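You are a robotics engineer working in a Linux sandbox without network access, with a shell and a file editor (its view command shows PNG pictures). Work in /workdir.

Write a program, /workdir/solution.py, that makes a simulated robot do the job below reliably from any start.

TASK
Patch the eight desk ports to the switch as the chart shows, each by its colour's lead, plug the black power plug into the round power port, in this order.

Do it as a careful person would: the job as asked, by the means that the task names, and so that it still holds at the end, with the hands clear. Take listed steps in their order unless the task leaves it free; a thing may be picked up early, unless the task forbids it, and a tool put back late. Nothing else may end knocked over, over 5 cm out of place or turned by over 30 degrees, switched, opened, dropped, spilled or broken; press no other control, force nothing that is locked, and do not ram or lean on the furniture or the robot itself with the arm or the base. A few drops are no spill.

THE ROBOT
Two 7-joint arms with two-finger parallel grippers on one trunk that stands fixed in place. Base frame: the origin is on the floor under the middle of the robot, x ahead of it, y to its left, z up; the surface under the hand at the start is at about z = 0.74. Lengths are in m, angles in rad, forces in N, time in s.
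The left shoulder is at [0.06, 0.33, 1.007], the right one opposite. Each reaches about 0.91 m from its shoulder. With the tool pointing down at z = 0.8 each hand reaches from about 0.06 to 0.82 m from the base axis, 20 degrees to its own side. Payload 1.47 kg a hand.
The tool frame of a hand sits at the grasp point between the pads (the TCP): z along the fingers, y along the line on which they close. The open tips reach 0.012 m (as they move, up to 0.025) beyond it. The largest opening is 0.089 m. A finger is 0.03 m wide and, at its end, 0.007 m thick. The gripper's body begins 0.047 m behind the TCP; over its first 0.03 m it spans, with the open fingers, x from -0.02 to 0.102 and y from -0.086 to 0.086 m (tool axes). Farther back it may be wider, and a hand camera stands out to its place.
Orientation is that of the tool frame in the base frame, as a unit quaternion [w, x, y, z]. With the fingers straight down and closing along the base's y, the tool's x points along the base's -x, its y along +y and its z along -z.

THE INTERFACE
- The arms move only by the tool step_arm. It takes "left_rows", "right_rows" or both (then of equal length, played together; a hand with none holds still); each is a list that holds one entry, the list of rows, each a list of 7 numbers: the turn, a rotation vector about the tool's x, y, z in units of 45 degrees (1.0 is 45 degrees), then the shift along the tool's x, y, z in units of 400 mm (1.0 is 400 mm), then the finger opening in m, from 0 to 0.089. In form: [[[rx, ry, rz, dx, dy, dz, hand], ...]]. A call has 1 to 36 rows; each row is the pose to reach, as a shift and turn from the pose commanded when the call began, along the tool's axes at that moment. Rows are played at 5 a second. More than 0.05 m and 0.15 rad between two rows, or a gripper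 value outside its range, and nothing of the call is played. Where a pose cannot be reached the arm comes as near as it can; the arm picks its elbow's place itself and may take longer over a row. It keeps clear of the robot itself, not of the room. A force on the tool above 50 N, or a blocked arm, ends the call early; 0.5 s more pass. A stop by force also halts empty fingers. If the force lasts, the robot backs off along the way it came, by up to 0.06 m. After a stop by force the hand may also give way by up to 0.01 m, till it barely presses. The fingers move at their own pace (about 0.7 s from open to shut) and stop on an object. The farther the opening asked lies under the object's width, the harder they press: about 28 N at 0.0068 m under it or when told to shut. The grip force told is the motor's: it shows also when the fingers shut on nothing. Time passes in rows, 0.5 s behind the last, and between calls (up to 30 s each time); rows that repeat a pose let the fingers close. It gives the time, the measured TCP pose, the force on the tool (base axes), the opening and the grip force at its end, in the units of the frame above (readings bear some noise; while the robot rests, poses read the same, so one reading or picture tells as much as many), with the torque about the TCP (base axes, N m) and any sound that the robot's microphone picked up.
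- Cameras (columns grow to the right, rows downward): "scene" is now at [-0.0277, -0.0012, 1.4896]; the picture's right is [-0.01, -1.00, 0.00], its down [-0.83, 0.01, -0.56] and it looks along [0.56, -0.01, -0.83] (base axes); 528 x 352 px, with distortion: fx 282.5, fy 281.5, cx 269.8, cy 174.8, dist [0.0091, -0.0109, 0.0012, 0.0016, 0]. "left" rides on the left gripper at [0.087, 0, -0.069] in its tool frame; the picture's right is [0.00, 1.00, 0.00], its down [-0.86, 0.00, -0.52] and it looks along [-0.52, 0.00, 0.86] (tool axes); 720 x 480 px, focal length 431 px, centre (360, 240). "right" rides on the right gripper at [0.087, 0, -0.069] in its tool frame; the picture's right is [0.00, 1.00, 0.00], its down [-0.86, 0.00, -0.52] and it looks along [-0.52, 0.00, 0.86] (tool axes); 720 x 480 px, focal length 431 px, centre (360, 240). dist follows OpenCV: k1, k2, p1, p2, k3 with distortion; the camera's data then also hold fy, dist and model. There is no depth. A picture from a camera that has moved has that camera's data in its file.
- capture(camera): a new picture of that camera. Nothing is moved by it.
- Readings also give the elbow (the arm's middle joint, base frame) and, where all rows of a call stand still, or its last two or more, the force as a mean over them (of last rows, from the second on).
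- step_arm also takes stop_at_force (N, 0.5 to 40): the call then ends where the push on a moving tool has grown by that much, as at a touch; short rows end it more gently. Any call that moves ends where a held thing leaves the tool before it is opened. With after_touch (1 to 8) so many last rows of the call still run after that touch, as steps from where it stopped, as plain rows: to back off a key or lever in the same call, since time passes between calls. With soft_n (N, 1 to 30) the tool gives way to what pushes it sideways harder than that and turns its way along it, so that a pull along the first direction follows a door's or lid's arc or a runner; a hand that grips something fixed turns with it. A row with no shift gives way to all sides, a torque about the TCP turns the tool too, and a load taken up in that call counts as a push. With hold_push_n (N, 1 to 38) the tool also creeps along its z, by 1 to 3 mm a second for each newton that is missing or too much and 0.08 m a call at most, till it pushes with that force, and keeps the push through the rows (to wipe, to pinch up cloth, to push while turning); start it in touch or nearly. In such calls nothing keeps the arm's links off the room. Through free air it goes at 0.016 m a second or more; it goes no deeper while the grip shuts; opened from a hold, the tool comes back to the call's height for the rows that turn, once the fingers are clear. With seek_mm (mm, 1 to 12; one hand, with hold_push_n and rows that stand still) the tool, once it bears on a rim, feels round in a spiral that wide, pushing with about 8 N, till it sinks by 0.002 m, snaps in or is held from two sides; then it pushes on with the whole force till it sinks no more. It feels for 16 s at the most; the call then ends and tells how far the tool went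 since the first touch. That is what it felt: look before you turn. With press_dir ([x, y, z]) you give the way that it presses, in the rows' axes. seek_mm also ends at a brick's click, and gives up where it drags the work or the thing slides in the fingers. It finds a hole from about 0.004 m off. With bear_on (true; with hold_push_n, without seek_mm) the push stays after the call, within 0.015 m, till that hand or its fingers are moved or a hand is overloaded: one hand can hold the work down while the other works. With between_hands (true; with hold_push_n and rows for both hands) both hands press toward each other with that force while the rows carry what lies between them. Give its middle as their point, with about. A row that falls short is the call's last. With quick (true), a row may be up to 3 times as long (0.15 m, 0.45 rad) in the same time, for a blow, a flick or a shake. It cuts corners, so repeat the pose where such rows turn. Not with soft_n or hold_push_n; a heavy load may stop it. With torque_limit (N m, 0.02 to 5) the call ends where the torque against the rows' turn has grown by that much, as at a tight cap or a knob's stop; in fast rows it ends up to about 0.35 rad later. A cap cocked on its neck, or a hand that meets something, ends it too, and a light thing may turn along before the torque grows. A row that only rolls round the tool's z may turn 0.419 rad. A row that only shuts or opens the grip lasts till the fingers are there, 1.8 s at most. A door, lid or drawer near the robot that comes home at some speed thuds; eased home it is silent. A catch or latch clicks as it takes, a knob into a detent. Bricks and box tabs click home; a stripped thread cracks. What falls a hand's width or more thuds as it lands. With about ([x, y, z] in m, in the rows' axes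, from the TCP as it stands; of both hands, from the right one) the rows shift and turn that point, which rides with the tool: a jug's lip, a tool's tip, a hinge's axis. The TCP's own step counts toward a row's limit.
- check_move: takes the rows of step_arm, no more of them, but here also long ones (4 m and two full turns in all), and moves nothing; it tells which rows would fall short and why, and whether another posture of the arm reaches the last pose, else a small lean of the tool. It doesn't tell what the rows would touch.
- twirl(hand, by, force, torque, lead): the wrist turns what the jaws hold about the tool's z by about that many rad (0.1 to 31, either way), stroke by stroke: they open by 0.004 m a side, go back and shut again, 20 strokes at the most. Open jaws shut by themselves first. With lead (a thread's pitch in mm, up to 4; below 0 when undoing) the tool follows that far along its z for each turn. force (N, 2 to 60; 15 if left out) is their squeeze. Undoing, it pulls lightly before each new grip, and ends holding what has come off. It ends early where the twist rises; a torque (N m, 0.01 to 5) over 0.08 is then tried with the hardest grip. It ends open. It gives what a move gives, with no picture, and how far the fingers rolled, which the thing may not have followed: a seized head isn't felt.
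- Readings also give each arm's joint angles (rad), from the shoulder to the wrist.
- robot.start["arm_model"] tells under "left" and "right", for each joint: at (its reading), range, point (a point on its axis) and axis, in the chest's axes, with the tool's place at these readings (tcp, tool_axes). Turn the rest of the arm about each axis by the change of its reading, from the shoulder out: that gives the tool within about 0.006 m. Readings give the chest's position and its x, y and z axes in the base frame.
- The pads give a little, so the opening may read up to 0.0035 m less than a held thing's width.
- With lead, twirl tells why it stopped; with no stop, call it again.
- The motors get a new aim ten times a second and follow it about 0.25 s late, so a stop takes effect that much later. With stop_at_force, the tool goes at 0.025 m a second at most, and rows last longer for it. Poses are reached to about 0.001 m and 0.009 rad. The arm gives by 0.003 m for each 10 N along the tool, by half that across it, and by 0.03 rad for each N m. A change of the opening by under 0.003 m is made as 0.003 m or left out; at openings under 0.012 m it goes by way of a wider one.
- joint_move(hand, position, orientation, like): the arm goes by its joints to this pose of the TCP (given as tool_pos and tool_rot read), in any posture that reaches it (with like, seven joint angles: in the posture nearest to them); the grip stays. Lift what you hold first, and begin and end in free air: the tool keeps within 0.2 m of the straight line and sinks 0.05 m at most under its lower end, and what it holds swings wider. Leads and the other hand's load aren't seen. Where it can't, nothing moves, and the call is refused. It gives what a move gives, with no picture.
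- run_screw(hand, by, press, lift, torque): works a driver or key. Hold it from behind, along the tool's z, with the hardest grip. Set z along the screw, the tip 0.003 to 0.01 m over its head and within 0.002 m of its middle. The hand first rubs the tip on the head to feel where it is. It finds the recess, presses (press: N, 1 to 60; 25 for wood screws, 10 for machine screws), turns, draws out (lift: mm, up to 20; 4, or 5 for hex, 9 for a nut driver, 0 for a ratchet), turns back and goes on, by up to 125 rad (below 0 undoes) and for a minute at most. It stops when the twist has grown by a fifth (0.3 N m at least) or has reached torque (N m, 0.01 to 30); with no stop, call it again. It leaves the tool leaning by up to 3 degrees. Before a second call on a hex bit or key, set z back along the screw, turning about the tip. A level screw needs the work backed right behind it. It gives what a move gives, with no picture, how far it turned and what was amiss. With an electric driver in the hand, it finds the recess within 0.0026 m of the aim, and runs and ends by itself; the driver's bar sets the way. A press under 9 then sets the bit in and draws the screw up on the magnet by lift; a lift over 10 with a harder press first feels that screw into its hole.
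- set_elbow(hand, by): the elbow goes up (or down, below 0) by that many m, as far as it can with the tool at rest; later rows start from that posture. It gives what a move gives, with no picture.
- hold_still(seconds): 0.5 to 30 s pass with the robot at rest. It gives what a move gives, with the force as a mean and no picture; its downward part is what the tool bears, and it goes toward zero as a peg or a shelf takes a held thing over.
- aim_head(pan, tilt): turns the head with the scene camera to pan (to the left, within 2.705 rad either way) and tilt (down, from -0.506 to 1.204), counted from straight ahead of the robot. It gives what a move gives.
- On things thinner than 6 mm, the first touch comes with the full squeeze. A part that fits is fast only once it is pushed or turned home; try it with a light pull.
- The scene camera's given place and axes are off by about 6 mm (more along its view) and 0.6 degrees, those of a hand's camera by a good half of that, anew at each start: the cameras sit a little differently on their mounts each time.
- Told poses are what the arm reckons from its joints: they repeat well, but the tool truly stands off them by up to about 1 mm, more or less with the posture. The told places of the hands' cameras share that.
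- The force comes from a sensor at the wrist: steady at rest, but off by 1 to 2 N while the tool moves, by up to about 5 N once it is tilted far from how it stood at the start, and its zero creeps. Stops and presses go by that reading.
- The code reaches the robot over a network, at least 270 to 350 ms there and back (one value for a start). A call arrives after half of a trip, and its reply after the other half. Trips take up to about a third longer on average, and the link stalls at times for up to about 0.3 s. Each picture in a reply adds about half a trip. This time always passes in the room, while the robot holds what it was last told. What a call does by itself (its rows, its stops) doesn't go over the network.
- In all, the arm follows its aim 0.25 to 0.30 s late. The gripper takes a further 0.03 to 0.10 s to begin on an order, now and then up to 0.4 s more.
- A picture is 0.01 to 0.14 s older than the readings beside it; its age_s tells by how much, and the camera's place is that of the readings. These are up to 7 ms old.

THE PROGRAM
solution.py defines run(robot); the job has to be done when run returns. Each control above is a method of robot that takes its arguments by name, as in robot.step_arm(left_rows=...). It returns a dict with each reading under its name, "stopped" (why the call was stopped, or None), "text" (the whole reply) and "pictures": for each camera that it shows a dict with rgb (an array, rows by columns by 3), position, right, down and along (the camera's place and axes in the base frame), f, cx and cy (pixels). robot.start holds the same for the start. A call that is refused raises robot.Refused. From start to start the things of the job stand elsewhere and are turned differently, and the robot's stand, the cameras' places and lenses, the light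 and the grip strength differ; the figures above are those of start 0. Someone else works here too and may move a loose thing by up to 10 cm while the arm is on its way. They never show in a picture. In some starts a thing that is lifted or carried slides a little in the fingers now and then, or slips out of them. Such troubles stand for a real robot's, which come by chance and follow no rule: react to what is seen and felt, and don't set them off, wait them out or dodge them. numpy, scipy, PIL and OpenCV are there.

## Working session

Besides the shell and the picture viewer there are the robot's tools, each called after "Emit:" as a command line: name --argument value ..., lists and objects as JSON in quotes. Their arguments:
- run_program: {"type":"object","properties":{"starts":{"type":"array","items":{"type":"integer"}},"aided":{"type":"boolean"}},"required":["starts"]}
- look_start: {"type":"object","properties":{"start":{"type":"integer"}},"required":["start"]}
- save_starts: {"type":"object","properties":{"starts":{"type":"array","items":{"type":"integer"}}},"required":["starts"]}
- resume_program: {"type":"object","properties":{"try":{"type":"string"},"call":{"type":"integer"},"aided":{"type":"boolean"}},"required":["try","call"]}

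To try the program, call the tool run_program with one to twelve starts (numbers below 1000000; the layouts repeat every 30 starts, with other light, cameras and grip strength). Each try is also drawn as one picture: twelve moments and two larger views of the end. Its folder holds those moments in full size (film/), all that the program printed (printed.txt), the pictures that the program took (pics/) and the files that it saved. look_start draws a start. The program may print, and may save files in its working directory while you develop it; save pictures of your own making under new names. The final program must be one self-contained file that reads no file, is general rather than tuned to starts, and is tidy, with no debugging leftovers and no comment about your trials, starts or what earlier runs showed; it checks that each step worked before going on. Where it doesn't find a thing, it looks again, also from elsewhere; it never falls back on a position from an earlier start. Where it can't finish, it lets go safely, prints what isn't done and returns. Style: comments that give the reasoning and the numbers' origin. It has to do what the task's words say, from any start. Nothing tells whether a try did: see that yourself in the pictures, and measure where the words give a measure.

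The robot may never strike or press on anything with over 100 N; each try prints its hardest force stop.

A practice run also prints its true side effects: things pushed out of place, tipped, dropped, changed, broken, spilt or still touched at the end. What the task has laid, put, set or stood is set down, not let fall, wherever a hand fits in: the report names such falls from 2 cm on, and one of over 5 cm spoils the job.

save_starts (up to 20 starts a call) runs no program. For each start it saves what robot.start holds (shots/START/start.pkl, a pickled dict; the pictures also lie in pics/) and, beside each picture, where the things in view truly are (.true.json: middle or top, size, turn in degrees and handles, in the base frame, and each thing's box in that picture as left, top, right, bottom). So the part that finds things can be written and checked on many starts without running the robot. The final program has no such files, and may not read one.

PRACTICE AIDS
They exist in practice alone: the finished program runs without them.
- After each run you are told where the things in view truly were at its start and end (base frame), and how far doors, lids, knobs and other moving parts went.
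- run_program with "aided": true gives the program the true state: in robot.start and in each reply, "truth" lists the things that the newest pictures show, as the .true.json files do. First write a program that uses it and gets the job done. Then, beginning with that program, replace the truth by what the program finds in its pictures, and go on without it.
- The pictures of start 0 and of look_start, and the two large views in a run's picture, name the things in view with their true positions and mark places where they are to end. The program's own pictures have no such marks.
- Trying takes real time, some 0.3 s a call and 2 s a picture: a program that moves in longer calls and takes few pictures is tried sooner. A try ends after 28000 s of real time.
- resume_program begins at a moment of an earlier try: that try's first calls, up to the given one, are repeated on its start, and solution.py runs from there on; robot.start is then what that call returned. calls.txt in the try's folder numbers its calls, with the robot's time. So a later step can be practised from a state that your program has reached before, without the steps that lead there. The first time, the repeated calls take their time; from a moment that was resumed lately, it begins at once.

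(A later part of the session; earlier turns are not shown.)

```bash
cd /workdir && ls && wc -l src/*.py dev/dbg.py && cat src/g_arm.py
```

```text
build.sh
dev
mont.py
pics
runs
sh2.py
shots
show.py
solution.py
src
start0
sum.sh
tr.sh
trace.txt
v
   64 src/a_head.py
   53 src/b_view.py
   69 src/c_rack.py
   51 src/d_calib.py
   37 src/e_colour.py
  255 src/f_plan.py
  197 src/g_arm.py
  639 src/h_job.py
   30 dev/dbg.py
 1395 total


DOWN = np.diag([-1.0, 1.0, -1.0])
OPEN = 0.089
TRAVEL_Z = TABLE + 0.18
REST_JOINTS = [-0.75, -0.6, 0.0, 2.3, 0.0, 1.4, -2.7]


def stance(point, yaw=0.0, pitch=0.0, roll=0.0):
    return np.array([*point, yaw, pitch, roll], float)


def tool_frame(pose):
    return Frame(pose[:3], rot("z", pose[3]) @ rot("y", -pose[4]) @ rot("x", pose[5]) @ DOWN)


def pose_of(frame, near_yaw):
    yaw, lean, roll = Rotation.from_matrix(frame.axes @ DOWN).as_euler("ZYX")
    return stance(frame.origin, near_yaw + wrap(yaw - near_yaw), -lean, roll)


def shifted(pose, by):
    return pose + np.r_[by, 0, 0, 0]


def at_height(pose, z):
    return shifted(pose, (z - pose[2]) * UP)


@functools.lru_cache
def hand_points(opening):
    xs = [-0.015, 0.0, 0.015]
    reach = [(0.02, 0.008), (0.0, 0.014), (-0.02, 0.028), (-0.035, 0.045)]
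    fingers = [grid(xs, np.outer([-1, 1], opening / 2 + np.array([0.002, out])).ravel(), z) for z, out in reach]
    body = grid([-0.02, 0.02], np.linspace(-0.078, 0.078, 9), [-0.047, -0.075])
    camera = grid(np.linspace(0.03, 0.11, 5), [-0.025, 0.025], [-0.047, -0.075])
    ring = unit(np.arange(0, 2 * np.pi, np.pi / 8))
    wrist = [radius * ring + z * UP for radius, z in [(0.042, -0.08), (0.055, -0.11), (0.065, -0.18), (0.065, -0.25)]]
    return np.vstack([*fingers, body, camera, *wrist])


class Arm:
    def __init__(self, robot, name):
        self.robot, self.name = robot, name
        self.side = 1 if name == "left" else -1
        self.shoulder = np.array([0.06, 0.33 * self.side, 1.007])
        self.reading = robot.start
        self.aim = pose_of(self.frame, 0.0)
        self.opening = min(OPEN, self.width)
        self.error = np.zeros(6)
        self.rack = None
        self.solids = np.vstack([SOLIDS, CHART_STEPS + [0.18, 0.235, 0]])
        self.parked = False
        self.heard = ""
        self.drift = 0.0

    @property
    def frame(self):
        w, x, y, z = self.reading[self.name + "_tool_rot"]
        return Frame(self.reading[self.name + "_tool_pos"], Rotation.from_quat([x, y, z, w]).as_matrix())

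    @property
    def pose(self):
        return pose_of(self.frame, self.aim[3])

    @property
    def width(self):
        return self.reading[self.name + "_gripper_width"]

    @property
    def force(self):
        return np.array(self.reading[self.name + "_contact_force"])

    @property
    def empty(self):
        return self.width < 0.001

    def azimuth(self, point):
        return np.arctan2(*(point[:2] - self.shoulder[:2])[::-1])

    def bearing(self, pose):
        arm = tool_frame(pose).into(self.shoulder) + [0, 0, 0.247]
        stretch = np.hypot(arm[2], np.hypot(arm[0], arm[1]) - 0.076)
        rough = pose[3] - self.azimuth(pose)
        return stretch, self.side * (rough + wrap(np.arctan2(arm[1], arm[0]) - rough))

    def reaches(self, pose):
        stretch, turn = self.bearing(pose)
        swing = np.arccos(np.clip((0.351 ** 2 + stretch ** 2 - 0.298 ** 2) / (2 * 0.351 * stretch), -1, 1))
        return 0.15 < stretch < 0.635 and 0.1 - 0.6 * min(swing, 0.8) < turn < 6.05

    def strain(self, pose):
        turn = self.bearing(pose)[1]
        return 4 * max(0, 0.2 - turn) + 0.15 * max(0, turn - 3.3) + max(0, -self.side * pose[1])

    @property
    def contorted(self):
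        return abs(self.reading[self.name + "_joint angles"][2]) > 1.2

    def at(self, point, yaw=0.0, pitch=0.0, roll=0.0):
        return stance(self.rack.out(point), self.rack.yaw + yaw, pitch, roll)

    def clears(self, pose, opening, between_plugs=False):
        hand = hand_points(opening)
        points = self.rack.into(tool_frame(pose).out(hand))[:, None] + np.array([0, 0.012, 0.03])[:, None, None, None] * UP
        inside = ((points > self.solids[:, 0] - 0.004) & (points < self.solids[:, 1] + 0.004)).all(-1).any(0)
        if between_plugs:
            inside[hand[:, 2] > -0.04, len(SOLIDS) + len(CHART_STEPS):] = False
        return not inside.any()

    def can_follow(self, *ways):
        poses = self.path(ways, 0.5, 1.0)
        answer = self.robot.check_move(**{self.name + "_rows": [self.rows(poses, self.opening)]})
        note("   check", answer["text"][:200])  # DEBUG
        return "would fall short" not in answer["text"]

    def rows(self, poses, opening):
        base = tool_frame(self.aim).inverse()
        moves = [base * tool_frame(p) for p in poses]
        return [[*(Rotation.from_matrix(m.axes).as_rotvec() / (np.pi / 4)).tolist(), *(m.origin / 0.4).tolist(), float(opening)]
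                for m in moves]

    def play(self, poses, opening=None, **options):
        self.opening = self.opening if opening is None else opening
        self.parked = False
        for first in range(0, len(poses), 36):
            part = poses[first:first + 36]
            self.reading = self.robot.step_arm(**{self.name + "_rows": [self.rows(part, self.opening)]}, **options)
            self.aim = part[-1]
            self.heard += str(self.reading.get("heard") or "")
            trace(self)  # DEBUG
            miss = self.pose - self.aim
            give = np.linalg.norm(self.force) / 1100
            short = np.linalg.norm(miss[:3]) > 0.006 + give or np.abs(miss[3:]).max() > 0.07 + give
            if self.reading["stopped"] or short:
                self.aim = self.pose
                return False
        return True

    def path(self, ways, step, turn=0.13):
        poses, here = [], self.aim
        for way in ways:
            if way is not ways[-1] and np.abs(way - here).max() < 1e-4:
                continue
            count = max(1, int(np.ceil(max(np.linalg.norm(way[:3] - here[:3]) / step, np.abs(way[3:] - here[3:]).sum() / turn))))
            poses += [here + (way - here) * k / count for k in range(1, count + 1)]
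            here = way
        return poses

    def move(self, *ways, step=0.04, opening=None, **options):
        return self.play(self.path(ways, step), opening, **options)

    def settle(self, pose):
        miss = self.pose - pose
        if np.abs(miss[:3]).max() > 0.0006 or np.abs(miss[3:]).max() > 0.012:
            self.aim = self.pose
            self.move(pose)

    def jaws(self, opening):
        self.play([self.aim], opening)

    def ways_to(self, pose):
        top = max(TRAVEL_Z, min(self.aim[2], pose[2]))
        return [at_height(self.aim, max(top, self.aim[2])), at_height(pose, max(top, pose[2])), pose]

    def travel(self, pose, opening=OPEN):
        self.aim = self.pose
        if self.move(*self.ways_to(pose), opening=opening):
            return True
        self.park()
        return self.move(*self.ways_to(pose), opening=opening)

    def park(self):
        if self.parked:
            return
        rest = stance([0.27, 0.56 * self.side, 1.05], 1.2 * self.side)
        x, y, z, w = Rotation.from_matrix(tool_frame(rest).axes).as_quat()
        self.aim = self.pose
        nearer = max(0.0, np.linalg.norm(self.aim[:2] - self.shoulder[:2]) - 0.55) * unit(self.azimuth(self.aim))
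        clear = at_height(self.aim, max(self.aim[2], 0.9))
        for ways in ([clear, at_height(shifted(clear, -nearer), 1.0)], [(clear + rest) / 2], [rest]):
            self.move(*ways)
            try:
                self.reading = self.robot.joint_move(hand=self.name, position=rest[:3].tolist(), orientation=[w, x, y, z], like=REST_JOINTS)
            except self.robot.Refused:
                note("   !refused")  # DEBUG
                continue
            self.aim = rest
            break
        self.parked = True
        trace(self)  # DEBUG

    def look(self):
        reply = self.robot.capture(camera=self.name)
        view = View(reply["pictures"][self.name], self.error, self.width)
        record(self, reply, view)  # DEBUG
        return view
```

```bash
cd /workdir && cat src/h_job.py | head -420
```

```text
TIP = 0.0245
GRIP_BACK = 0.011
PLUG_AXIS = 0.006
CARRY_Z = TABLE + 0.11
CLEAR_Z = TABLE + 0.16
SNAG = 10.0


@dataclass
class Grip:
    arm: Arm
    pose: np.ndarray
    place: Frame
    opening: float
    cost: float = 0.0
    direct: bool = False
    on_cable: bool = False
    twin_side: float = 0.0

    def moved(self, spot):
        point = spot.out(self.place.into(self.arm.rack.into(self.pose[:3])))
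        return stance(self.arm.rack.out(point), self.pose[3] + wrap(spot.yaw - self.place.yaw), *self.pose[4:])

    def holding(self, centre, heading, roll=0.0):
        rack = self.arm.rack
        offset = tool_frame(self.pose).into(rack.out(self.place.out(PLUG_AXIS * UP))) * [1, 0, 1]
        yaw = self.pose[3] + wrap(heading - self.place.yaw)
        pose = stance(rack.out(centre), yaw + wrap(2 * (rack.yaw + heading - yaw)) / 2, self.pose[4], roll)
        return shifted(pose, -tool_frame(pose).axes @ offset)

    def seating(self, shape, port, depth):
        return self.holding(port + [depth - shape.tip, 0, 0], 0.0)


def grip_pose(arm, point, yaw, pitch, roll, tips, opening):
    pose = arm.at(point, yaw, pitch, roll)
    pose[2] += tips + 0.012 * abs(pitch) + (opening / 2 + 0.004) * abs(roll)
    pose[:3] -= TIP * tool_frame(pose).axes[:, 2]
    return pose


LEANS = sorted([(0, 0), (0.08, 0), (-0.08, 0), (0.15, 0), (-0.15, 0)]
               + [tuple(size * unit(way)[:2]) for size in (0.1, 0.2, 0.3) for way in np.arange(8) * np.pi / 4],
               key=lambda lean: 3 * abs(lean[0]) + 5 * abs(lean[1]))


def grips_at(arm, place, offset, tips, opening, choices):
    point = place.out(offset)
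    for half_turns in range(-2, 4):
        upright = grip_pose(arm, point, place.yaw + np.pi * half_turns, 0, 0, tips, opening)
        stretch, turn = arm.bearing(upright)
        if stretch < 0.72 and -0.6 < turn < 6.3:
            poses = (grip_pose(arm, point, place.yaw + np.pi * half_turns, *lean, tips, opening) for lean in LEANS)
            usable = (pose for pose in poses if arm.reaches(pose) and arm.reaches(shifted(pose, 0.09 * UP)) and arm.clears(pose, opening))
            for pose in itertools.islice(usable, choices):
                yield pose, 3 * abs(pose[4]) + 5 * abs(pose[5]) + 0.3 * (half_turns % 2) + arm.strain(pose)


def seating_strain(grip, shape, port):
    poses = [grip.seating(shape, port + [0, 0, rise], depth) for rise, depth in [(0, 0.02), (0.035, -0.012), (0, 0.009)]]
    if all(map(grip.arm.reaches, poses)) and grip.arm.clears(poses[-1], shape.width, between_plugs=True):
        return grip.arm.strain(poses[0])
    return None


class Stuck(Exception):
    pass


class Job:
    def __init__(self, robot):
        self.robot = robot
        self.arms = [Arm(robot, "left"), Arm(robot, "right")]
        self.active = self.arms[0]
        self.ports = {}
        self.seated = set()
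        self.where = {}
        self.over = collections.Counter()
        self.failed, self.spots = [], []
        self.rolled = 0

    def use(self, arm):
        for other in self.arms:
            if other is not arm:
                other.park()
        self.active = arm
        return arm

    def find_rack(self):
        yield rough_rack(View(self.robot.start["pictures"]["scene"]))[1]
        for pan in (0.0, 0.3, -0.3):
            self.active.park()
            self.robot.aim_head(pan=pan, tilt=0.9)
            yield rough_rack(View(self.robot.capture(camera="scene")["pictures"]["scene"]))[1]

    def measure_rack(self, arm, guesses):
        for retry, rack in enumerate(guesses):
            views = []
            for (x, y, z), yaw, pitch in [((-0.13, 0.03, 0.20), 0, 0.45), ((-0.07, 0.05, 0.12), 0, 0.6),
                                          ((-0.05, 0.06, 0.11), 0.7, 0.2), ((-0.04, 0.10, 0.11), 1.3, 0.0)]:
                pose = stance(rack.out([x - 0.01 * retry, arm.side * (y - 0.015 * retry), z]), arm.side * yaw, pitch)
                if arm.reaches(pose):
                    (arm.move if views else self.use(arm).travel)(pose)
                    views.append(arm.look())
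                    if len(views) == 1:
                        score, rack = fine_rack(views[0], rack)
                        note("fine", score)  # DEBUG
                        if score < 0.5:
                            break
            fit = calibrate(views, rack) if len(views) > 1 else None
            if fit:
                arm.rack, arm.error = fit
                note("calib", arm.rack.origin, arm.rack.yaw, arm.error)  # DEBUG
                return [(view, arm.rack) for view in views]
            note("!calib")  # DEBUG
        raise Stuck("the switch and the panel were not found")

    def read_chart(self, arm):
        for place in ([-0.10, 0.22, 0.24], [-0.06, 0.17, 0.28], [-0.14, 0.27, 0.27], [-0.02, 0.22, 0.24]):
            pose = arm.at(place, 0, 0.85)
            pose[3] = max(0, arm.azimuth(pose) + 0.1)
            self.use(arm).travel(pose)
            view = arm.look()
            score, chart = find_chart(view, arm.rack)
            names, doubt = read_swatches([(view, chart)], CHART_SQUARES, grid(0, [-0.004, 0, 0.004], [-0.003, 0.003]))
            note("chart", score, arm.rack.into(chart.origin), names, doubt)  # DEBUG
            if score > 0.8 and doubt < 0.3:
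                for hand in self.arms:
                    hand.solids = np.vstack([SOLIDS, CHART_STEPS + arm.rack.into(chart.origin)])
                return names
        raise Stuck("the chart could not be read")

    def face_ports(self, side, height):
        arm = self.arms[side < 0]
        self.use(arm).travel(arm.at([-0.09, side * 0.06, height], 0, 0.5))
        return arm.look(), arm.rack

    def read_desks(self, sights):
        closer = ([self.face_ports(side, height) for side in (1, -1)] for height in (0.15, 0.20))
        for views in itertools.chain([sights], closer):
            names, doubt = read_swatches(views, PANEL_PORTS, grid(0, [-0.0095, 0, 0.0095], [-0.0095, 0.0095]))
            note(names, doubt)  # DEBUG
            if doubt < 0.3:
                return names
        raise Stuck("the colours of the desk ports could not be read")

    def survey_side(self, arm):
        for x, y in [(0.06, 0.24), (0.06, 0.41), (-0.08, 0.41), (-0.08, 0.22)]:
            self.overview(np.array([x, arm.side * y - 0.015]), arm)

    def survey(self):
        left, right = self.arms
        left.park()
        right.park()
        sights = self.measure_rack(right, self.find_rack())
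        self.survey_side(right)
        sights += self.measure_rack(left, [right.rack] * 3)
        chart = self.read_chart(left)
        self.survey_side(left)
        desks = self.read_desks(sights)
        self.ports = {colour: [SWITCH_PORTS[chart.index(colour)], PANEL_PORTS[desks.index(colour)]] for colour in COLOURS}
        self.ports["black"] = [POWER_PORT]

    def plan_from(self, arm, floor=0.0, view=None):
        return Plan(view or arm.look(), arm.rack, arm.solids, floor)

    def mark_seated(self, colour, end):
        self.seated.add((colour, end))
        for arm in self.arms:
            arm.solids = np.vstack([arm.solids, [self.ports[colour][end] + [[-0.031, -0.007, -0.006], [0, 0.007, 0.006]]]])

    def overview(self, spot, arm=None):
        options = []
        for hand in [arm] if arm else self.arms:
            pose = hand.at([*spot, 0.22])
            pose[3] = hand.side * max(0, hand.side * hand.azimuth(pose) + 0.35)
            pose = shifted(pose, -0.05 * unit(pose[3]))
            away = np.linalg.norm(pose[:2] - hand.shoulder[:2])
            short = away - np.clip(away, 0.24, 0.64)
            options.append((abs(short) + 0.03 * (hand is not self.active), hand, shifted(pose, -short * unit(hand.azimuth(pose)))))
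        _, arm, pose = min(options, key=lambda option: option[0])
        self.use(arm).travel(pose)
        view = arm.look()
        plan = self.plan_from(arm, view=view)
        for colour in LABEL:
            if not any((colour, end) in self.seated for end in (0, 1)):
                plugs = [plug.place.origin[:2] for plug in plan.plugs(colour) if plug.score > 0.7]
                if plugs:
                    self.where[colour] = np.mean(plugs, axis=0)
                for other, length in plan.lying_on(colour).items():
                    self.over[other, colour] = max(self.over[other, colour], length)
        return plan, view

    def side_of(self, colour):
        return 1 if self.where.get(colour, self.ports[colour][0])[1] > -0.015 else -1

    def open_ends(self, colour):
        return [end for end in range(len(self.ports[colour])) if (colour, end) not in self.seated]

    def search(self, colour):
        side = self.side_of(colour)
        spots = [self.where[colour]] if colour in self.where else []
        spots += [np.array([x, s * y]) for s in (side, -side) for x, y in [(-0.08, 0.24), (0.1, 0.27), (-0.06, 0.03), (-0.06, 0.45), (0.1, 0.45)]]
        best = (0, None)
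        for count, spot in enumerate(spots):
            plan, view = self.overview(spot)
            for level in (plan, self.plan_from(self.active, SWITCH_TOP, view)):
                if level.plugs(colour):
                    return level
            best = max(best, (sum(map(len, plan.trails(colour))), plan), key=lambda option: option[0])
            if count >= 3 and best[0] > 20:
                break
        return best[1]

    def next_end(self, colour, twin_side):
        ends = self.open_ends(colour)
        crossing = len(ends) == 2 and twin_side * (self.ports[colour][0][1] - self.ports[colour][1][1]) > 1.5 * PITCH
        return 1 if crossing else ends[0]

    def penalty(self, arm, pose):
        near = [grip for grip in self.failed if np.linalg.norm(grip.pose[:3] - pose[:3]) < 0.015]
        return sum(2.0 if grip.arm is arm and abs(grip.pose[3] - pose[3]) < 0.3 else 1.0 for grip in near)

    def plug_grips(self, plan, colour, plug, port):
        shape = shape_of(colour)
        room, opening = plan.finger_room(colour, plug.place), shape.width + 0.009
        note("   plug", plug.place.origin.round(4), round(plug.place.yaw, 2), round(plug.score, 2), room)  # DEBUG
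        for arm in self.arms if room else []:
            aside, tips = room
            for pose, awkward in grips_at(arm, plug.place, [-GRIP_BACK, aside, 0], tips, opening, 7):
                grip = Grip(arm, pose, plug.place, opening, awkward + 10 * tips + 0.1 * (arm is not self.active) + self.penalty(arm, pose))
                yield replace(grip, cost=grip.cost + 1.2)
                strain = seating_strain(grip, shape, port)
                if strain is not None:
                    yield replace(grip, cost=grip.cost + strain + 10 * abs(pose[5]), direct=True)

    def cable_grips(self, plan, colour, place, trail):
        for pinch, far, crowd in sorted(plan.pinches(colour, trail), key=lambda pinch: 8 * pinch[1] + 15 * pinch[2])[:18:3]:
            for arm in self.arms:
                for pose, awkward in grips_at(arm, pinch, [0, 0, 0], 0.0003, 0.016, 1):
                    yield Grip(arm, pose, place, 0.016, 2.2 + awkward + 8 * far + 15 * crowd + self.penalty(arm, pose), on_cable=True)

    def options(self, plan, colour):
        plugs, ends, side = plan.plugs(colour), self.open_ends(colour), self.side_of(colour)
        for plug in plugs:
            twin_side = plan.twin_side(colour, plug) if len(ends) == 2 else 0
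            port = self.ports[colour][self.next_end(colour, twin_side)]
            outer = min(plugs, key=lambda other: -side * other.place.origin[1]).place.origin
            shadowed = len(plugs) == len(ends) == 2 and outer[0] < 0 and side * (outer[1] - port[1]) < 0.05
            trail = plan.trail(colour, plug.place * Frame.level(shape_of(colour).boot, 0, 0, np.pi))
            for grip in itertools.chain(self.plug_grips(plan, colour, plug, port), self.cable_grips(plan, colour, plug.place, trail)):
                if twin_side == -side:
                    extra = 4.0 if grip.direct else 0.0 if shadowed else 2.0
                else:
                    extra = 2.0 * shadowed
                if len(ends) == 2 and self.rolled > 2:
                    extra = 3.0 * (np.linalg.norm(plug.place.origin - self.spots[-1]) < 0.025)
                yield replace(grip, cost=grip.cost + extra, twin_side=twin_side)
        exits = [[self.ports[colour][0] - [0.033, 0, 0]], grid(0, np.arange(-0.14, 0.13, 0.01), 0)]
        anchors = [plan.cells(point) for end in range(len(self.ports[colour])) if end not in ends for point in exits[end]]
        for trail in [way for trail in plan.trails(colour) for way in (trail, trail[::-1])]:
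            place = Frame.level(*trail[0, :2], plan.floor, np.arctan2(*(trail[0] - trail[5])[1::-1]))
            nearest = min([np.linalg.norm(plug.place.origin - place.origin) for plug in plugs], default=1.0)
            if nearest > 0.03:
                doubt = 0.5 + 8 * (nearest if len(plugs) >= len(ends) else rack_distance(trail[0]))
                doubt += 3 * any(np.linalg.norm(plan.cells(trail[0]) - cell) < 18 for cell in anchors)
                for grip in self.cable_grips(plan, colour, place, trail):
                    yield replace(grip, cost=grip.cost + doubt)

    def staging(self, plan, grip, colour, port):
        arm, side, start = grip.arm, self.side_of(colour), grip.place.origin
        others = ((plan.things(colour) > 0) & (plan.labels != LABEL[colour]) | ~plan.seen).astype(np.uint8)
        twins = [plug.place for plug in plan.plugs(colour) if np.linalg.norm(plug.place.origin - start) > 0.008]
        for twin in twins:
            plan.fill(others, plan.outline([-0.02, -0.007, 0], [0.023, 0.007, 0.012], twin), 1)
        room = ndimage.distance_transform_edt(others == 0).astype(np.float32) * plan.CELL
        x, y, turn = grid(np.arange(-0.11, 0.1, 0.015), np.arange(-0.45, 0.44, 0.015), [0, -0.4, 0.4, -0.8, 0.8]).T
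        spots, heading = np.c_[x, y, 0 * x], grip.place.yaw + turn
        free = np.min([sample(room, plan.cells(spots + ahead * unit(heading))) for ahead in (-0.04, -0.01, 0.02)], axis=0)
        cost = (np.linalg.norm(spots - start, axis=1) + 0.7 * np.hypot(x + 0.03, y - side * 0.26) + 0.1 * np.abs(turn)
                + 3 * np.maximum(0, 0.04 - free) + 2 * np.maximum(0, 0.2 - np.abs(y + 0.015)))
        spread = 0.14 if self.rolled else 0.05
        for used in self.spots + ([] if grip.direct and not self.rolled else [start]):
            cost += 0.5 * np.maximum(0, 1 - np.linalg.norm(spots - used, axis=1) / spread)
        for twin in twins:
            cost += 10 * np.maximum(0, 0.025 + grip.twin_side * twin.into(spots)[:, 1]) * abs(grip.twin_side)
        seated = [at for end, at in enumerate(self.ports[colour]) if end not in self.open_ends(colour)]
        if seated:
            free[np.linalg.norm(spots - seated[0] + [0.05, 0, 0], axis=1) > 0.33] = 0
        elif colour != "black":
            tail = spots - 0.12 * unit(heading)
            free[(tail[:, 0] < FRONT_EDGE) | (tail[:, 1] > LEFT_EDGE)] = 0
        home = Frame.level(0, 0, 0, 0)
        inserting = [hand for hand in self.arms for pitch in (0, 0.08, 0.15) if seating_strain(
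            Grip(hand, grip_pose(hand, [-GRIP_BACK, 0, 0], 0, pitch, 0, 0.0025, 0), home, 0), shape_of(colour), port) is not None]
        apart = np.linalg.norm(spots[:, None] - np.clip(spots[:, None], arm.solids[:, 0], arm.solids[:, 1]), axis=2)
        roomy = (apart > np.where(arm.solids[:, 1, 2] > 0.1, 0.125, 0.04)).all(1)
        handy = np.any([np.abs(np.linalg.norm((arm.rack.out(spots) - hand.shoulder)[:, :2], axis=1) - 0.455) < 0.185 for hand in inserting], axis=0)
        for k in sorted(np.flatnonzero((free > 0.02) & roomy & handy), key=cost.__getitem__)[:300]:
            spot = Frame.level(*spots[k], heading[k])
            goal = grip.moved(spot)
            way = np.linspace(goal, grip.pose, 5 if grip.on_cable else 1, endpoint=False)
            if arm.rack.into(goal[:3])[0] > FRONT_EDGE + 0.01 and all(arm.reaches(pose) and arm.clears(pose, grip.opening) for pose in way):
                return spot
        return None

    def choose(self, plan, colour):
        options = sorted(self.options(plan, colour), key=lambda grip: grip.cost)
        plans = [] if plan.floor else [plan]
        for rank, grip in enumerate(options[:25]):
            end = self.next_end(colour, grip.twin_side)
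            for wider in [True] if self.rolled else [False, True]:
                if wider and len(plans) < 2 and (self.rolled or not grip.direct):
                    plans.append(self.overview(np.array([-0.03, self.side_of(colour) * 0.28]))[0])
                spot = next(filter(None, (self.staging(seen, grip, colour, self.ports[colour][end]) for seen in plans[-1 if wider else 0:])), None)
                if spot or grip.direct:
                    return grip, end, spot or grip.place
        return None, None, None

    def second_look(self, grip, colour, port):
        arm = grip.arm
        plan = self.plan_from(arm, grip.place.origin[2])
        if grip.on_cable:
            tips = arm.rack.into(tool_frame(grip.pose).out([0, 0, TIP]))
            heading = grip.pose[3] - arm.rack.yaw
            pinch, cover = plan.on_cable(colour, tips, heading + np.arange(-0.5, 0.51, 0.1), 0.025)
            pose = grip.pose + np.r_[(arm.rack.axes @ (pinch.origin - tips))[:2], 0, wrap(pinch.yaw - heading), 0, 0]
            return replace(grip, pose=pose) if cover > 0.45 and arm.clears(shifted(pose, 0.003 * UP), grip.opening - 0.004) else None
        options = [(np.linalg.norm(new.pose[:3] - grip.pose[:3]) + 0.05 * np.abs(new.pose[3:] - grip.pose[3:]).sum(), new)
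                   for plug in plan.plugs(colour) if plan.shows(colour, plug.place)
                   for new in self.plug_grips(plan, colour, plug, port) if new.arm is arm and (grip.direct or not new.direct)]
        change, new = min(options, key=lambda option: option[0] + 0.004 * option[1].cost, default=(1, None))
        return new if change < 0.03 else None

    def take(self, grip, colour, port):
        arm = self.use(grip.arm)
        for _ in range(3):
            hover = shifted(grip.pose, 0.1 * UP)
            if not arm.travel(hover, OPEN if arm.clears(hover, OPEN) else 0.04):
                return None
            grip, first = self.second_look(grip, colour, port), grip
            if grip is None:
                return None
            if np.linalg.norm(grip.pose[:3] - first.pose[:3]) < 0.012:
                break
        arm.move(shifted(grip.pose, 0.1 * UP), opening=grip.opening)
        above = shifted(grip.pose, 0.016 * UP)
        if not arm.move(above, step=0.01, stop_at_force=SNAG):
            return None
        arm.settle(above)
        arm.move(grip.pose, step=0.004, stop_at_force=8)
        if arm.pose[2] > grip.pose[2] + 0.004:
            return None
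        arm.jaws(0.0)
        return None if arm.empty else replace(grip, pose=arm.pose)

    def square_up(self, grip, shape, port, way):
        arm, first, opening = grip.arm, grip, 0.022
        for roll in (0.45 * way, -0.45 * way):
            point, yaw = first.place.out([-GRIP_BACK, 0, 0]), first.pose[3] - arm.rack.yaw
            pose = grip_pose(arm, point, yaw, first.pose[4], roll, 0.001, opening)
            if not shape.fits(arm.width) and arm.reaches(pose) and arm.clears(pose, opening):
                arm.jaws(opening)
                arm.move(shifted(first.pose, 0.003 * UP), pose, step=0.006, stop_at_force=8)
                arm.jaws(0.0)
                note("   square", roll, arm.width)  # DEBUG
                grip = replace(grip, pose=arm.pose, place=first.place * Frame.level(0, 0, 0.002, 0))
        return replace(grip, direct=grip.direct and seating_strain(grip, shape, port) is not None)

    def drag(self, grip, spot):
        arm, goal = grip.arm, grip.moved(spot)
        for lift in (0.005, 0.04, 0.08):
            done = arm.move(*(at_height(pose, goal[2] + lift) for pose in (arm.aim, goal)), step=0.01, stop_at_force=6)
            if done or arm.empty:
                break
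        if lift > 0.005 and not arm.empty:
            arm.move(at_height(arm.aim, goal[2] + 0.005), step=0.01, stop_at_force=6)
        return done

    def carry(self, arm, goal, side):
        here, there = arm.rack.into(arm.aim[:3]), arm.rack.into(goal[:3])
        top = max(CARRY_Z, goal[2], arm.aim[2] + 0.01)
        ways = [at_height(arm.aim, top), at_height(goal, top), goal]
        edge = RACK_LEFT + 0.07 if side > 0 else RACK_RIGHT - 0.07
        beside, across = sorted([here, there], key=lambda point: -side * point[1])
        if side * beside[1] > side * edge - 0.06 > side * across[1]:
            corner = arm.at([-0.06, side * min(side * edge, side * beside[1]), 0])
            corner[3:] = goal[3:] + (0.3 if beside is here else 0.7) * (arm.aim[3:] - goal[3:])
            ways.insert(1, at_height(corner, top))
        return arm.move(*ways, step=0.025, stop_at_force=SNAG)

    def put_down(self, grip, goal, side):
        arm = grip.arm
        for pose in (goal, grip.pose):
            if not arm.empty and self.carry(arm, shifted(pose, 0.015 * UP), side):
                break
        if not arm.empty:
            arm.move(at_height(arm.aim, pose[2]), step=0.004, stop_at_force=8)

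    def let_go(self, arm, opening):
        arm.jaws(opening)
        for _ in range(4):
            slack = arm.force
            if arm.move(at_height(arm.aim, max(arm.aim[2] + 0.03, CLEAR_Z)), step=0.02, stop_at_force=SNAG):
                break
            pull = (arm.force - slack) * [1, 1, 0]
            arm.move(shifted(arm.aim, 0.015 * pull / max(np.linalg.norm(pull), 1)), step=0.01, stop_at_force=SNAG)

    def insert(self, grip, colour, port, side):
        arm, shape = grip.arm, shape_of(colour)
        ahead, across = arm.rack.axes.T[:2]

        def nose(depth, dy=0.0, dz=0.0):
            return grip.seating(shape, port + [0, dy + arm.drift, dz + 0.0005], depth)

        if not arm.can_follow(at_height(arm.aim, CARRY_Z), nose(-0.012, 0, 0.035), nose(0), nose(0.015)):
            return False
        for sweep in (side * 0.06, -side * 0.04) if port[0] == 0 else (0.0,):
```

```bash
cd /workdir && sed -n 420,640p src/h_job.py; cat dev/dbg.py; cat sum.sh dev/squeeze.py
```

```text
        for sweep in (side * 0.06, -side * 0.04) if port[0] == 0 else (0.0,):
            if not arm.reaches(nose(-0.012, sweep, 0.035)):
                sweep /= 3
            if not self.carry(arm, nose(-0.012, sweep, 0.035), side):
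                return False
            arm.look()  # DEBUG
            ways = [nose(-0.003, sweep, 0.024), nose(-0.003, 0, 0.024)] if sweep else [nose(-0.01)]
            back = 0.0
            if arm.move(*ways, nose(-0.004), step=0.012, stop_at_force=SNAG):
                arm.settle(nose(-0.004))
                arm.look()  # DEBUG
                arm.heard, rest = "", arm.force
                home = self.feel_for_port(arm, nose, shape)
                if home is not None and not self.press(arm, home, rest) and self.is_caught(arm, home):
                    back = 0.007
                    note("   regrip")  # DEBUG
                    arm.jaws(shape.width + 0.004)
                    arm.move(shifted(arm.aim, -back * ahead), step=0.004, stop_at_force=SNAG)
                    arm.jaws(0.0)
                    self.press(arm, shifted(home, -back * ahead), rest)
                if "snap" in arm.heard:
                    arm.drift += 0.5 * np.clip((arm.pose - nose(0))[:3] @ across, -0.002, 0.002)
                    return True
                arm.move(shifted(arm.aim, (nose(-0.004 - back) - arm.aim)[:3] @ ahead * ahead), step=0.004)
            if arm.empty:
                break
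            away = shifted(arm.aim, (nose(-0.012 - back) - arm.aim)[:3] @ ahead * ahead)
            arm.move(away, at_height(away, nose(0, 0, 0.035)[2]), step=0.012, stop_at_force=2 * SNAG)
            if back:
                break
        return False

    def feel_for_port(self, arm, nose, shape):
        felt = []
        for dy, dz in [(0, 0), (0, 0.0025), (0.002, 0), (-0.002, 0), (0, -0.0025)]:
            if dy or dz:
                arm.move(nose(-0.004, dy, dz))
            rest = arm.force
            if not arm.move(nose(0.0055, dy, dz), step=0.004) or arm.empty:
                return None
            note("  probe", dy, dz, (arm.force - rest).round(1))  # DEBUG
            felt.append(((rest - arm.force)[0], dy, dz))
            if felt[-1][0] < 7.5 or "snap" in arm.heard:
                return nose(shape.tip - shape.front, dy, dz)
            arm.move(nose(-0.004, dy, dz))
        push, dy, dz = min(felt)
        if shape is POWER_PLUG and push < 13:
            arm.move(nose(-0.004, dy, dz))
            return nose(shape.tip - shape.front, dy, dz)
        return None

    def press(self, arm, home, rest):
        ahead, aside, beyond = arm.rack.axes[:, 0], np.zeros(3), 0.005
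        while beyond < 0.036 and not arm.empty and "snap" not in arm.heard:
            arm.move(shifted(home, beyond * (ahead + 0.15 * UP) + aside), step=0.004)
            load = arm.force - rest
            push = -load @ ahead
            if arm.reading["stopped"] or push > 39 or (arm.pose - home)[:3] @ ahead > 0.008:
                break
            aside += (load + push * ahead) / 5000
            beyond += min(0.005, (44 - push) / 2000)
        arm.move(shifted(arm.aim, (arm.pose[:3] - arm.aim[:3]) * 1.1))
        return "snap" in arm.heard

    def is_caught(self, arm, home):
        ahead, across = arm.rack.axes.T[:2]
        if arm.empty or (home - arm.pose)[:3] @ ahead > 0.008:
            return False
        here, forces = arm.aim, []
        for aside in (0.0025, -0.0025, 0.0):
            arm.move(shifted(here, aside * across))
            forces.append(arm.force @ across)
        note("   caught", forces)  # DEBUG
        return forces[1] - forces[0] > 7

    def tipping(self, grip, spot, way):
        arm = grip.arm
        for roll in (0.9 * way, 0.6 * way):
            pose = grip.holding(spot.out(0.023 * UP), spot.yaw, roll)
            if arm.reaches(pose) and arm.clears(pose, 0.03) and arm.can_follow(at_height(pose, CARRY_Z), pose):
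                note("   tipping", roll)  # DEBUG
                return pose
        return grip.holding(spot.out((PLUG_AXIS + 0.002) * UP), spot.yaw)

    def shake_out(self, grip, colour):
        arm, kind = grip.arm, np.random.randint(4)
        note("   shake", kind)  # DEBUG
        level = at_height(arm.aim * [1, 1, 1, 1, 1, 0], CARRY_Z)
        arm.move(at_height(arm.aim, CARRY_Z), level, step=0.02, stop_at_force=6)
        if kind == 1:
            seated = [at for end, at in enumerate(self.ports[colour]) if end not in self.open_ends(colour)]
            outward = (level[:3] - arm.rack.out(seated[0] if seated else [0, 0, 0])) * [1, 1, 0]
            ways = [shifted(level, far * outward / np.linalg.norm(outward)) for far in np.arange(0.02, 0.25, 0.02)]
            ways = list(itertools.takewhile(lambda pose: arm.reaches(pose) and arm.clears(pose, 0.02), ways))
            if ways:
                arm.move(*ways, step=0.01, stop_at_force=4)
        if kind >= 2:
            ways = list(itertools.takewhile(arm.reaches, [shifted(level, rise * UP) for rise in np.arange(0.02, 0.25, 0.02)]))
            if ways:
                arm.move(*ways, step=0.01, stop_at_force=4)
            high = arm.aim
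            if kind == 3:
                high = shifted(high, -0.03 * UP)
                turn = np.array([0, 0, 0, arm.side * np.pi * (1 if arm.bearing(high)[1] < 2.9 else -1), 0, 0])
                if arm.reaches(high + turn):
                    arm.move(high, high + turn, at_height(high + turn, TABLE + 0.06), at_height(high, TABLE + 0.06), step=0.02, stop_at_force=6)
            arm.move(at_height(high, CARRY_Z), step=0.02, stop_at_force=6)

    def use_plug(self, grip, colour, end, spot):
        arm, port, shape, side = grip.arm, self.ports[colour][end], shape_of(colour), self.side_of(colour)
        note("   width", arm.width, "" if shape.fits(arm.width) else "!odd")  # DEBUG
        way = (-1) ** self.rolled
        if colour != "black" and not shape.fits(arm.width):
            grip = self.square_up(grip, shape, port, way)
        if arm.empty:
            return False
        if colour != "black" and not shape.fits(arm.width):
            self.rolled += 1
            self.shake_out(grip, colour)
            self.put_down(grip, self.tipping(grip, spot, way), side)
        elif grip.direct and shape.fits(arm.width) and self.insert(grip, colour, port, side):
            return True
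        else:
            self.put_down(grip, grip.moved(spot), side)
        note("   lost" * arm.empty)  # DEBUG
        return False

    def attempt(self, colour):
        plan = self.search(colour)
        if plan and plan.plugs(colour):
            self.where[colour] = np.mean([plug.place.origin[:2] for plug in plan.plugs(colour)], axis=0)
        grip, end, spot = self.choose(plan, colour) if plan else (None, None, None)
        if grip is None:
            note("   no grip")  # DEBUG
            self.where.pop(colour, None)
            return
        arm = grip.arm
        note("   grip", arm.name, grip.pose.round(3), "cost %.2f" % grip.cost, f"direct{end}" * int(grip.direct), "cable" * int(grip.on_cable), "outer" * int(grip.twin_side == -self.side_of(colour)))  # DEBUG
        note("   spot", spot.origin.round(3), round(spot.yaw, 2))  # DEBUG
        held = self.take(grip, colour, self.ports[colour][end])
        note("   not taken" * (held is None))  # DEBUG
        if held is None or held.on_cable and not self.drag(held, spot):
            self.failed.append(grip)
        elif not held.on_cable and self.use_plug(held, colour, end, spot):
            self.let_go(arm, shape_of(colour).width + 0.005)
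            self.mark_seated(colour, end)
            return
        if held:
            self.spots.append(spot.origin)
            self.where[colour] = arm.rack.into(arm.aim[:3])[:2]
        self.let_go(arm, grip.opening)
        if arm.contorted:
            arm.park()

    def free_hand(self):
        arm = self.active
        arm.aim = arm.pose
        if arm.opening == 0 and not arm.empty:
            arm.move(at_height(arm.aim, TABLE + 0.028), step=0.01, stop_at_force=5)
        if not arm.parked:
            self.let_go(arm, max(arm.width, 0.022))
            arm.park()

    def plug_in(self, colour):
        self.failed, self.spots, self.rolled, misses = [], [], 0, 0
        while self.open_ends(colour) and misses < 8:
            note("==", colour, len(self.ports[colour]) - len(self.open_ends(colour)), self.active.reading["clock"])  # DEBUG
            before = len(self.seated)
            try:
                self.attempt(colour)
            except self.robot.Refused as error:
                note("!refused", error)  # DEBUG
                self.free_hand()
            misses += 1
            if len(self.seated) > before:
                self.failed, self.spots, self.rolled, misses = [], [], 0, 0
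        self.active.park()

    def inspect(self):
        sights = [self.face_ports(side, 0.17) for side in (-1, 1)]
        self.active.park()
        for colour, end in sorted(self.seated):
            if colour != "black" and any(sight_port(view, rack, self.ports[colour][end], 0.002) is not None for view, rack in sights):
                note("!empty", colour, end)  # DEBUG
                self.seated.remove((colour, end))

    def undone(self):
        return [colour for colour in LABEL if colour not in self.ports or self.open_ends(colour)]

    def patch(self):
        waiting = [colour for colour in self.undone() if colour != "black"]
        while waiting:
            colour = min(waiting, key=lambda name: np.linalg.norm(self.where.get(name, (0.15, 0.2)) - np.array([-0.06, -0.015]))
                         + 0.5 * sum(self.over[other, name] > self.over[name, other] + 2.5 for other in waiting))
            waiting.remove(colour)
            self.plug_in(colour)

    def work(self):
        self.survey()
        for _ in range(4):
            self.patch()
            note("== check 0", self.active.reading["clock"])  # DEBUG
            self.inspect()
            if self.undone() == ["black"]:
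                self.plug_in("black")
                note("== end 0", self.active.reading["clock"])  # DEBUG
                self.inspect()
            if not self.undone():
                return


def run(robot):
    job = Job(robot)
    try:
        job.work()
    except (Stuck, robot.Refused) as error:
        print("Giving up:", error)
        job.free_hand()
    undone = ["the power plug" if colour == "black" else f"the {colour} lead" for colour in job.undone()]
    print("Not plugged in: " + ", ".join(undone) if undone else "All eight leads and the power plug are in.")


import pickle
LOG = open("trace.txt", "w")
SHOTS = []
def note(*a):
    print(*a, file=LOG, flush=True)
def trace(arm):
    r = arm.reading
    miss = arm.pose - arm.aim
    p = arm.pose.copy()
    if arm.rack is not None: p[:3] = arm.rack.into(p[:3])
    note(f"    {arm.name[0]} t={r['clock']} p={p.round(4).tolist()} miss={np.linalg.norm(miss[:3]) * 1000:.1f}/{np.abs(miss[3:]).max():.3f} F={arm.force.tolist()} w={arm.width} q={np.round(r[arm.name + '_joint angles'], 2).tolist()} {r.get('heard', '')} {r['stopped'] or ''}")
def record(arm, reply, view):
    t = reply.get("truth")
    view.truth = t.get("things", t) if isinstance(t, dict) else t
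    pic = dict(reply["pictures"][arm.name])
    pic["rgb"] = cv2.imencode(".png", pic["rgb"])[1]
    n = len(SHOTS); SHOTS.append(0)
    note(f"    shot {n}")
    pickle.dump(dict(pic=pic, hand=arm.name, opening=arm.width, error=arm.error, truth=view.truth, pose=arm.pose,
                     rack=None if arm.rack is None else np.r_[arm.rack.origin, arm.rack.yaw]), open(f"shot{n:03d}.pkl", "wb"))
_run = run
def run(robot):
    import traceback
    try:
        _run(robot)
    except Exception:
        note("!crash", traceback.format_exc())
        print("CRASH", traceback.format_exc()[-300:])
#!/bin/bash
# sum.sh run... : attempts that were not plain successes
python3 - "$@" <<'P'
import sys,re
for run in sys.argv[1:]:
    print('#####',run); line=''; shots=[]; good=[]
    def flush():
        global good
        if not line: return
        if re.search(r'direct. p\S+ SNAP( short)?$',line) and 'POP' not in line and '!' not in line: good.append(line.split()[0][:2]+line.split()[1]); return
        if good: print('  ok:',' '.join(good)); good=[]
        print(line, 's%d-%d'%(shots[0],shots[-1]) if shots else '')
    for l in open(f'/workdir/runs/{run}/trace.txt'):
        l=l.strip()
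        if l.startswith('=='):
            flush(); p=l.split(); cur=f'{p[1]} {p[2]} t={float(p[3]):.0f}'; line=cur; shots=[]
        elif l.startswith('shot'): shots.append(int(l.split()[1]))
        elif not line:
            if l.startswith('!'): print(l)
        elif l.startswith('grip'): line+=' | '+l.split()[1][0]+' '+' '.join(l[l.index('cost')+5:].split())
        elif l.startswith('probe'): line+=' p'+re.findall(r'\[ *(\S+)',l)[0]
        elif l.startswith('width') and 'odd' in l: line+=' ODD'+l.split()[1]
        elif l.startswith('check') and 'would fall short' in l: line+=' CANT'
        elif l.startswith('tipping'): line+=' tip'
        elif l.startswith(('not taken','lost','no grip','!')): line+=' '+l.upper()[:40]
        elif l[:4] in('l t=','r t='):
            if 'snap' in l: line+=' SNAP'
            if 'pop' in l: line+=' POP'
            if 'left the tool' in l: line+=' LEFT'
            elif 'stopped in' in l: line+=' stop'
            m=re.search(r'miss=(\S+)/(\S+)',l)
            if float(m[1])>18 or float(m[2])>0.07: line+=' short'
    flush()
P
import sys,re
prev=None;n=0
for l in sys.stdin:
    l=l.rstrip(); key=re.sub(r't=\d+|s\d+-\d+|\d\.\d+','',l)
    if key==prev: n+=1; continue
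    if n: print(f'   (+{n} alike)')
    prev,n=key,0; print(l[:125])
if n: print(f'   (+{n} alike)')
```

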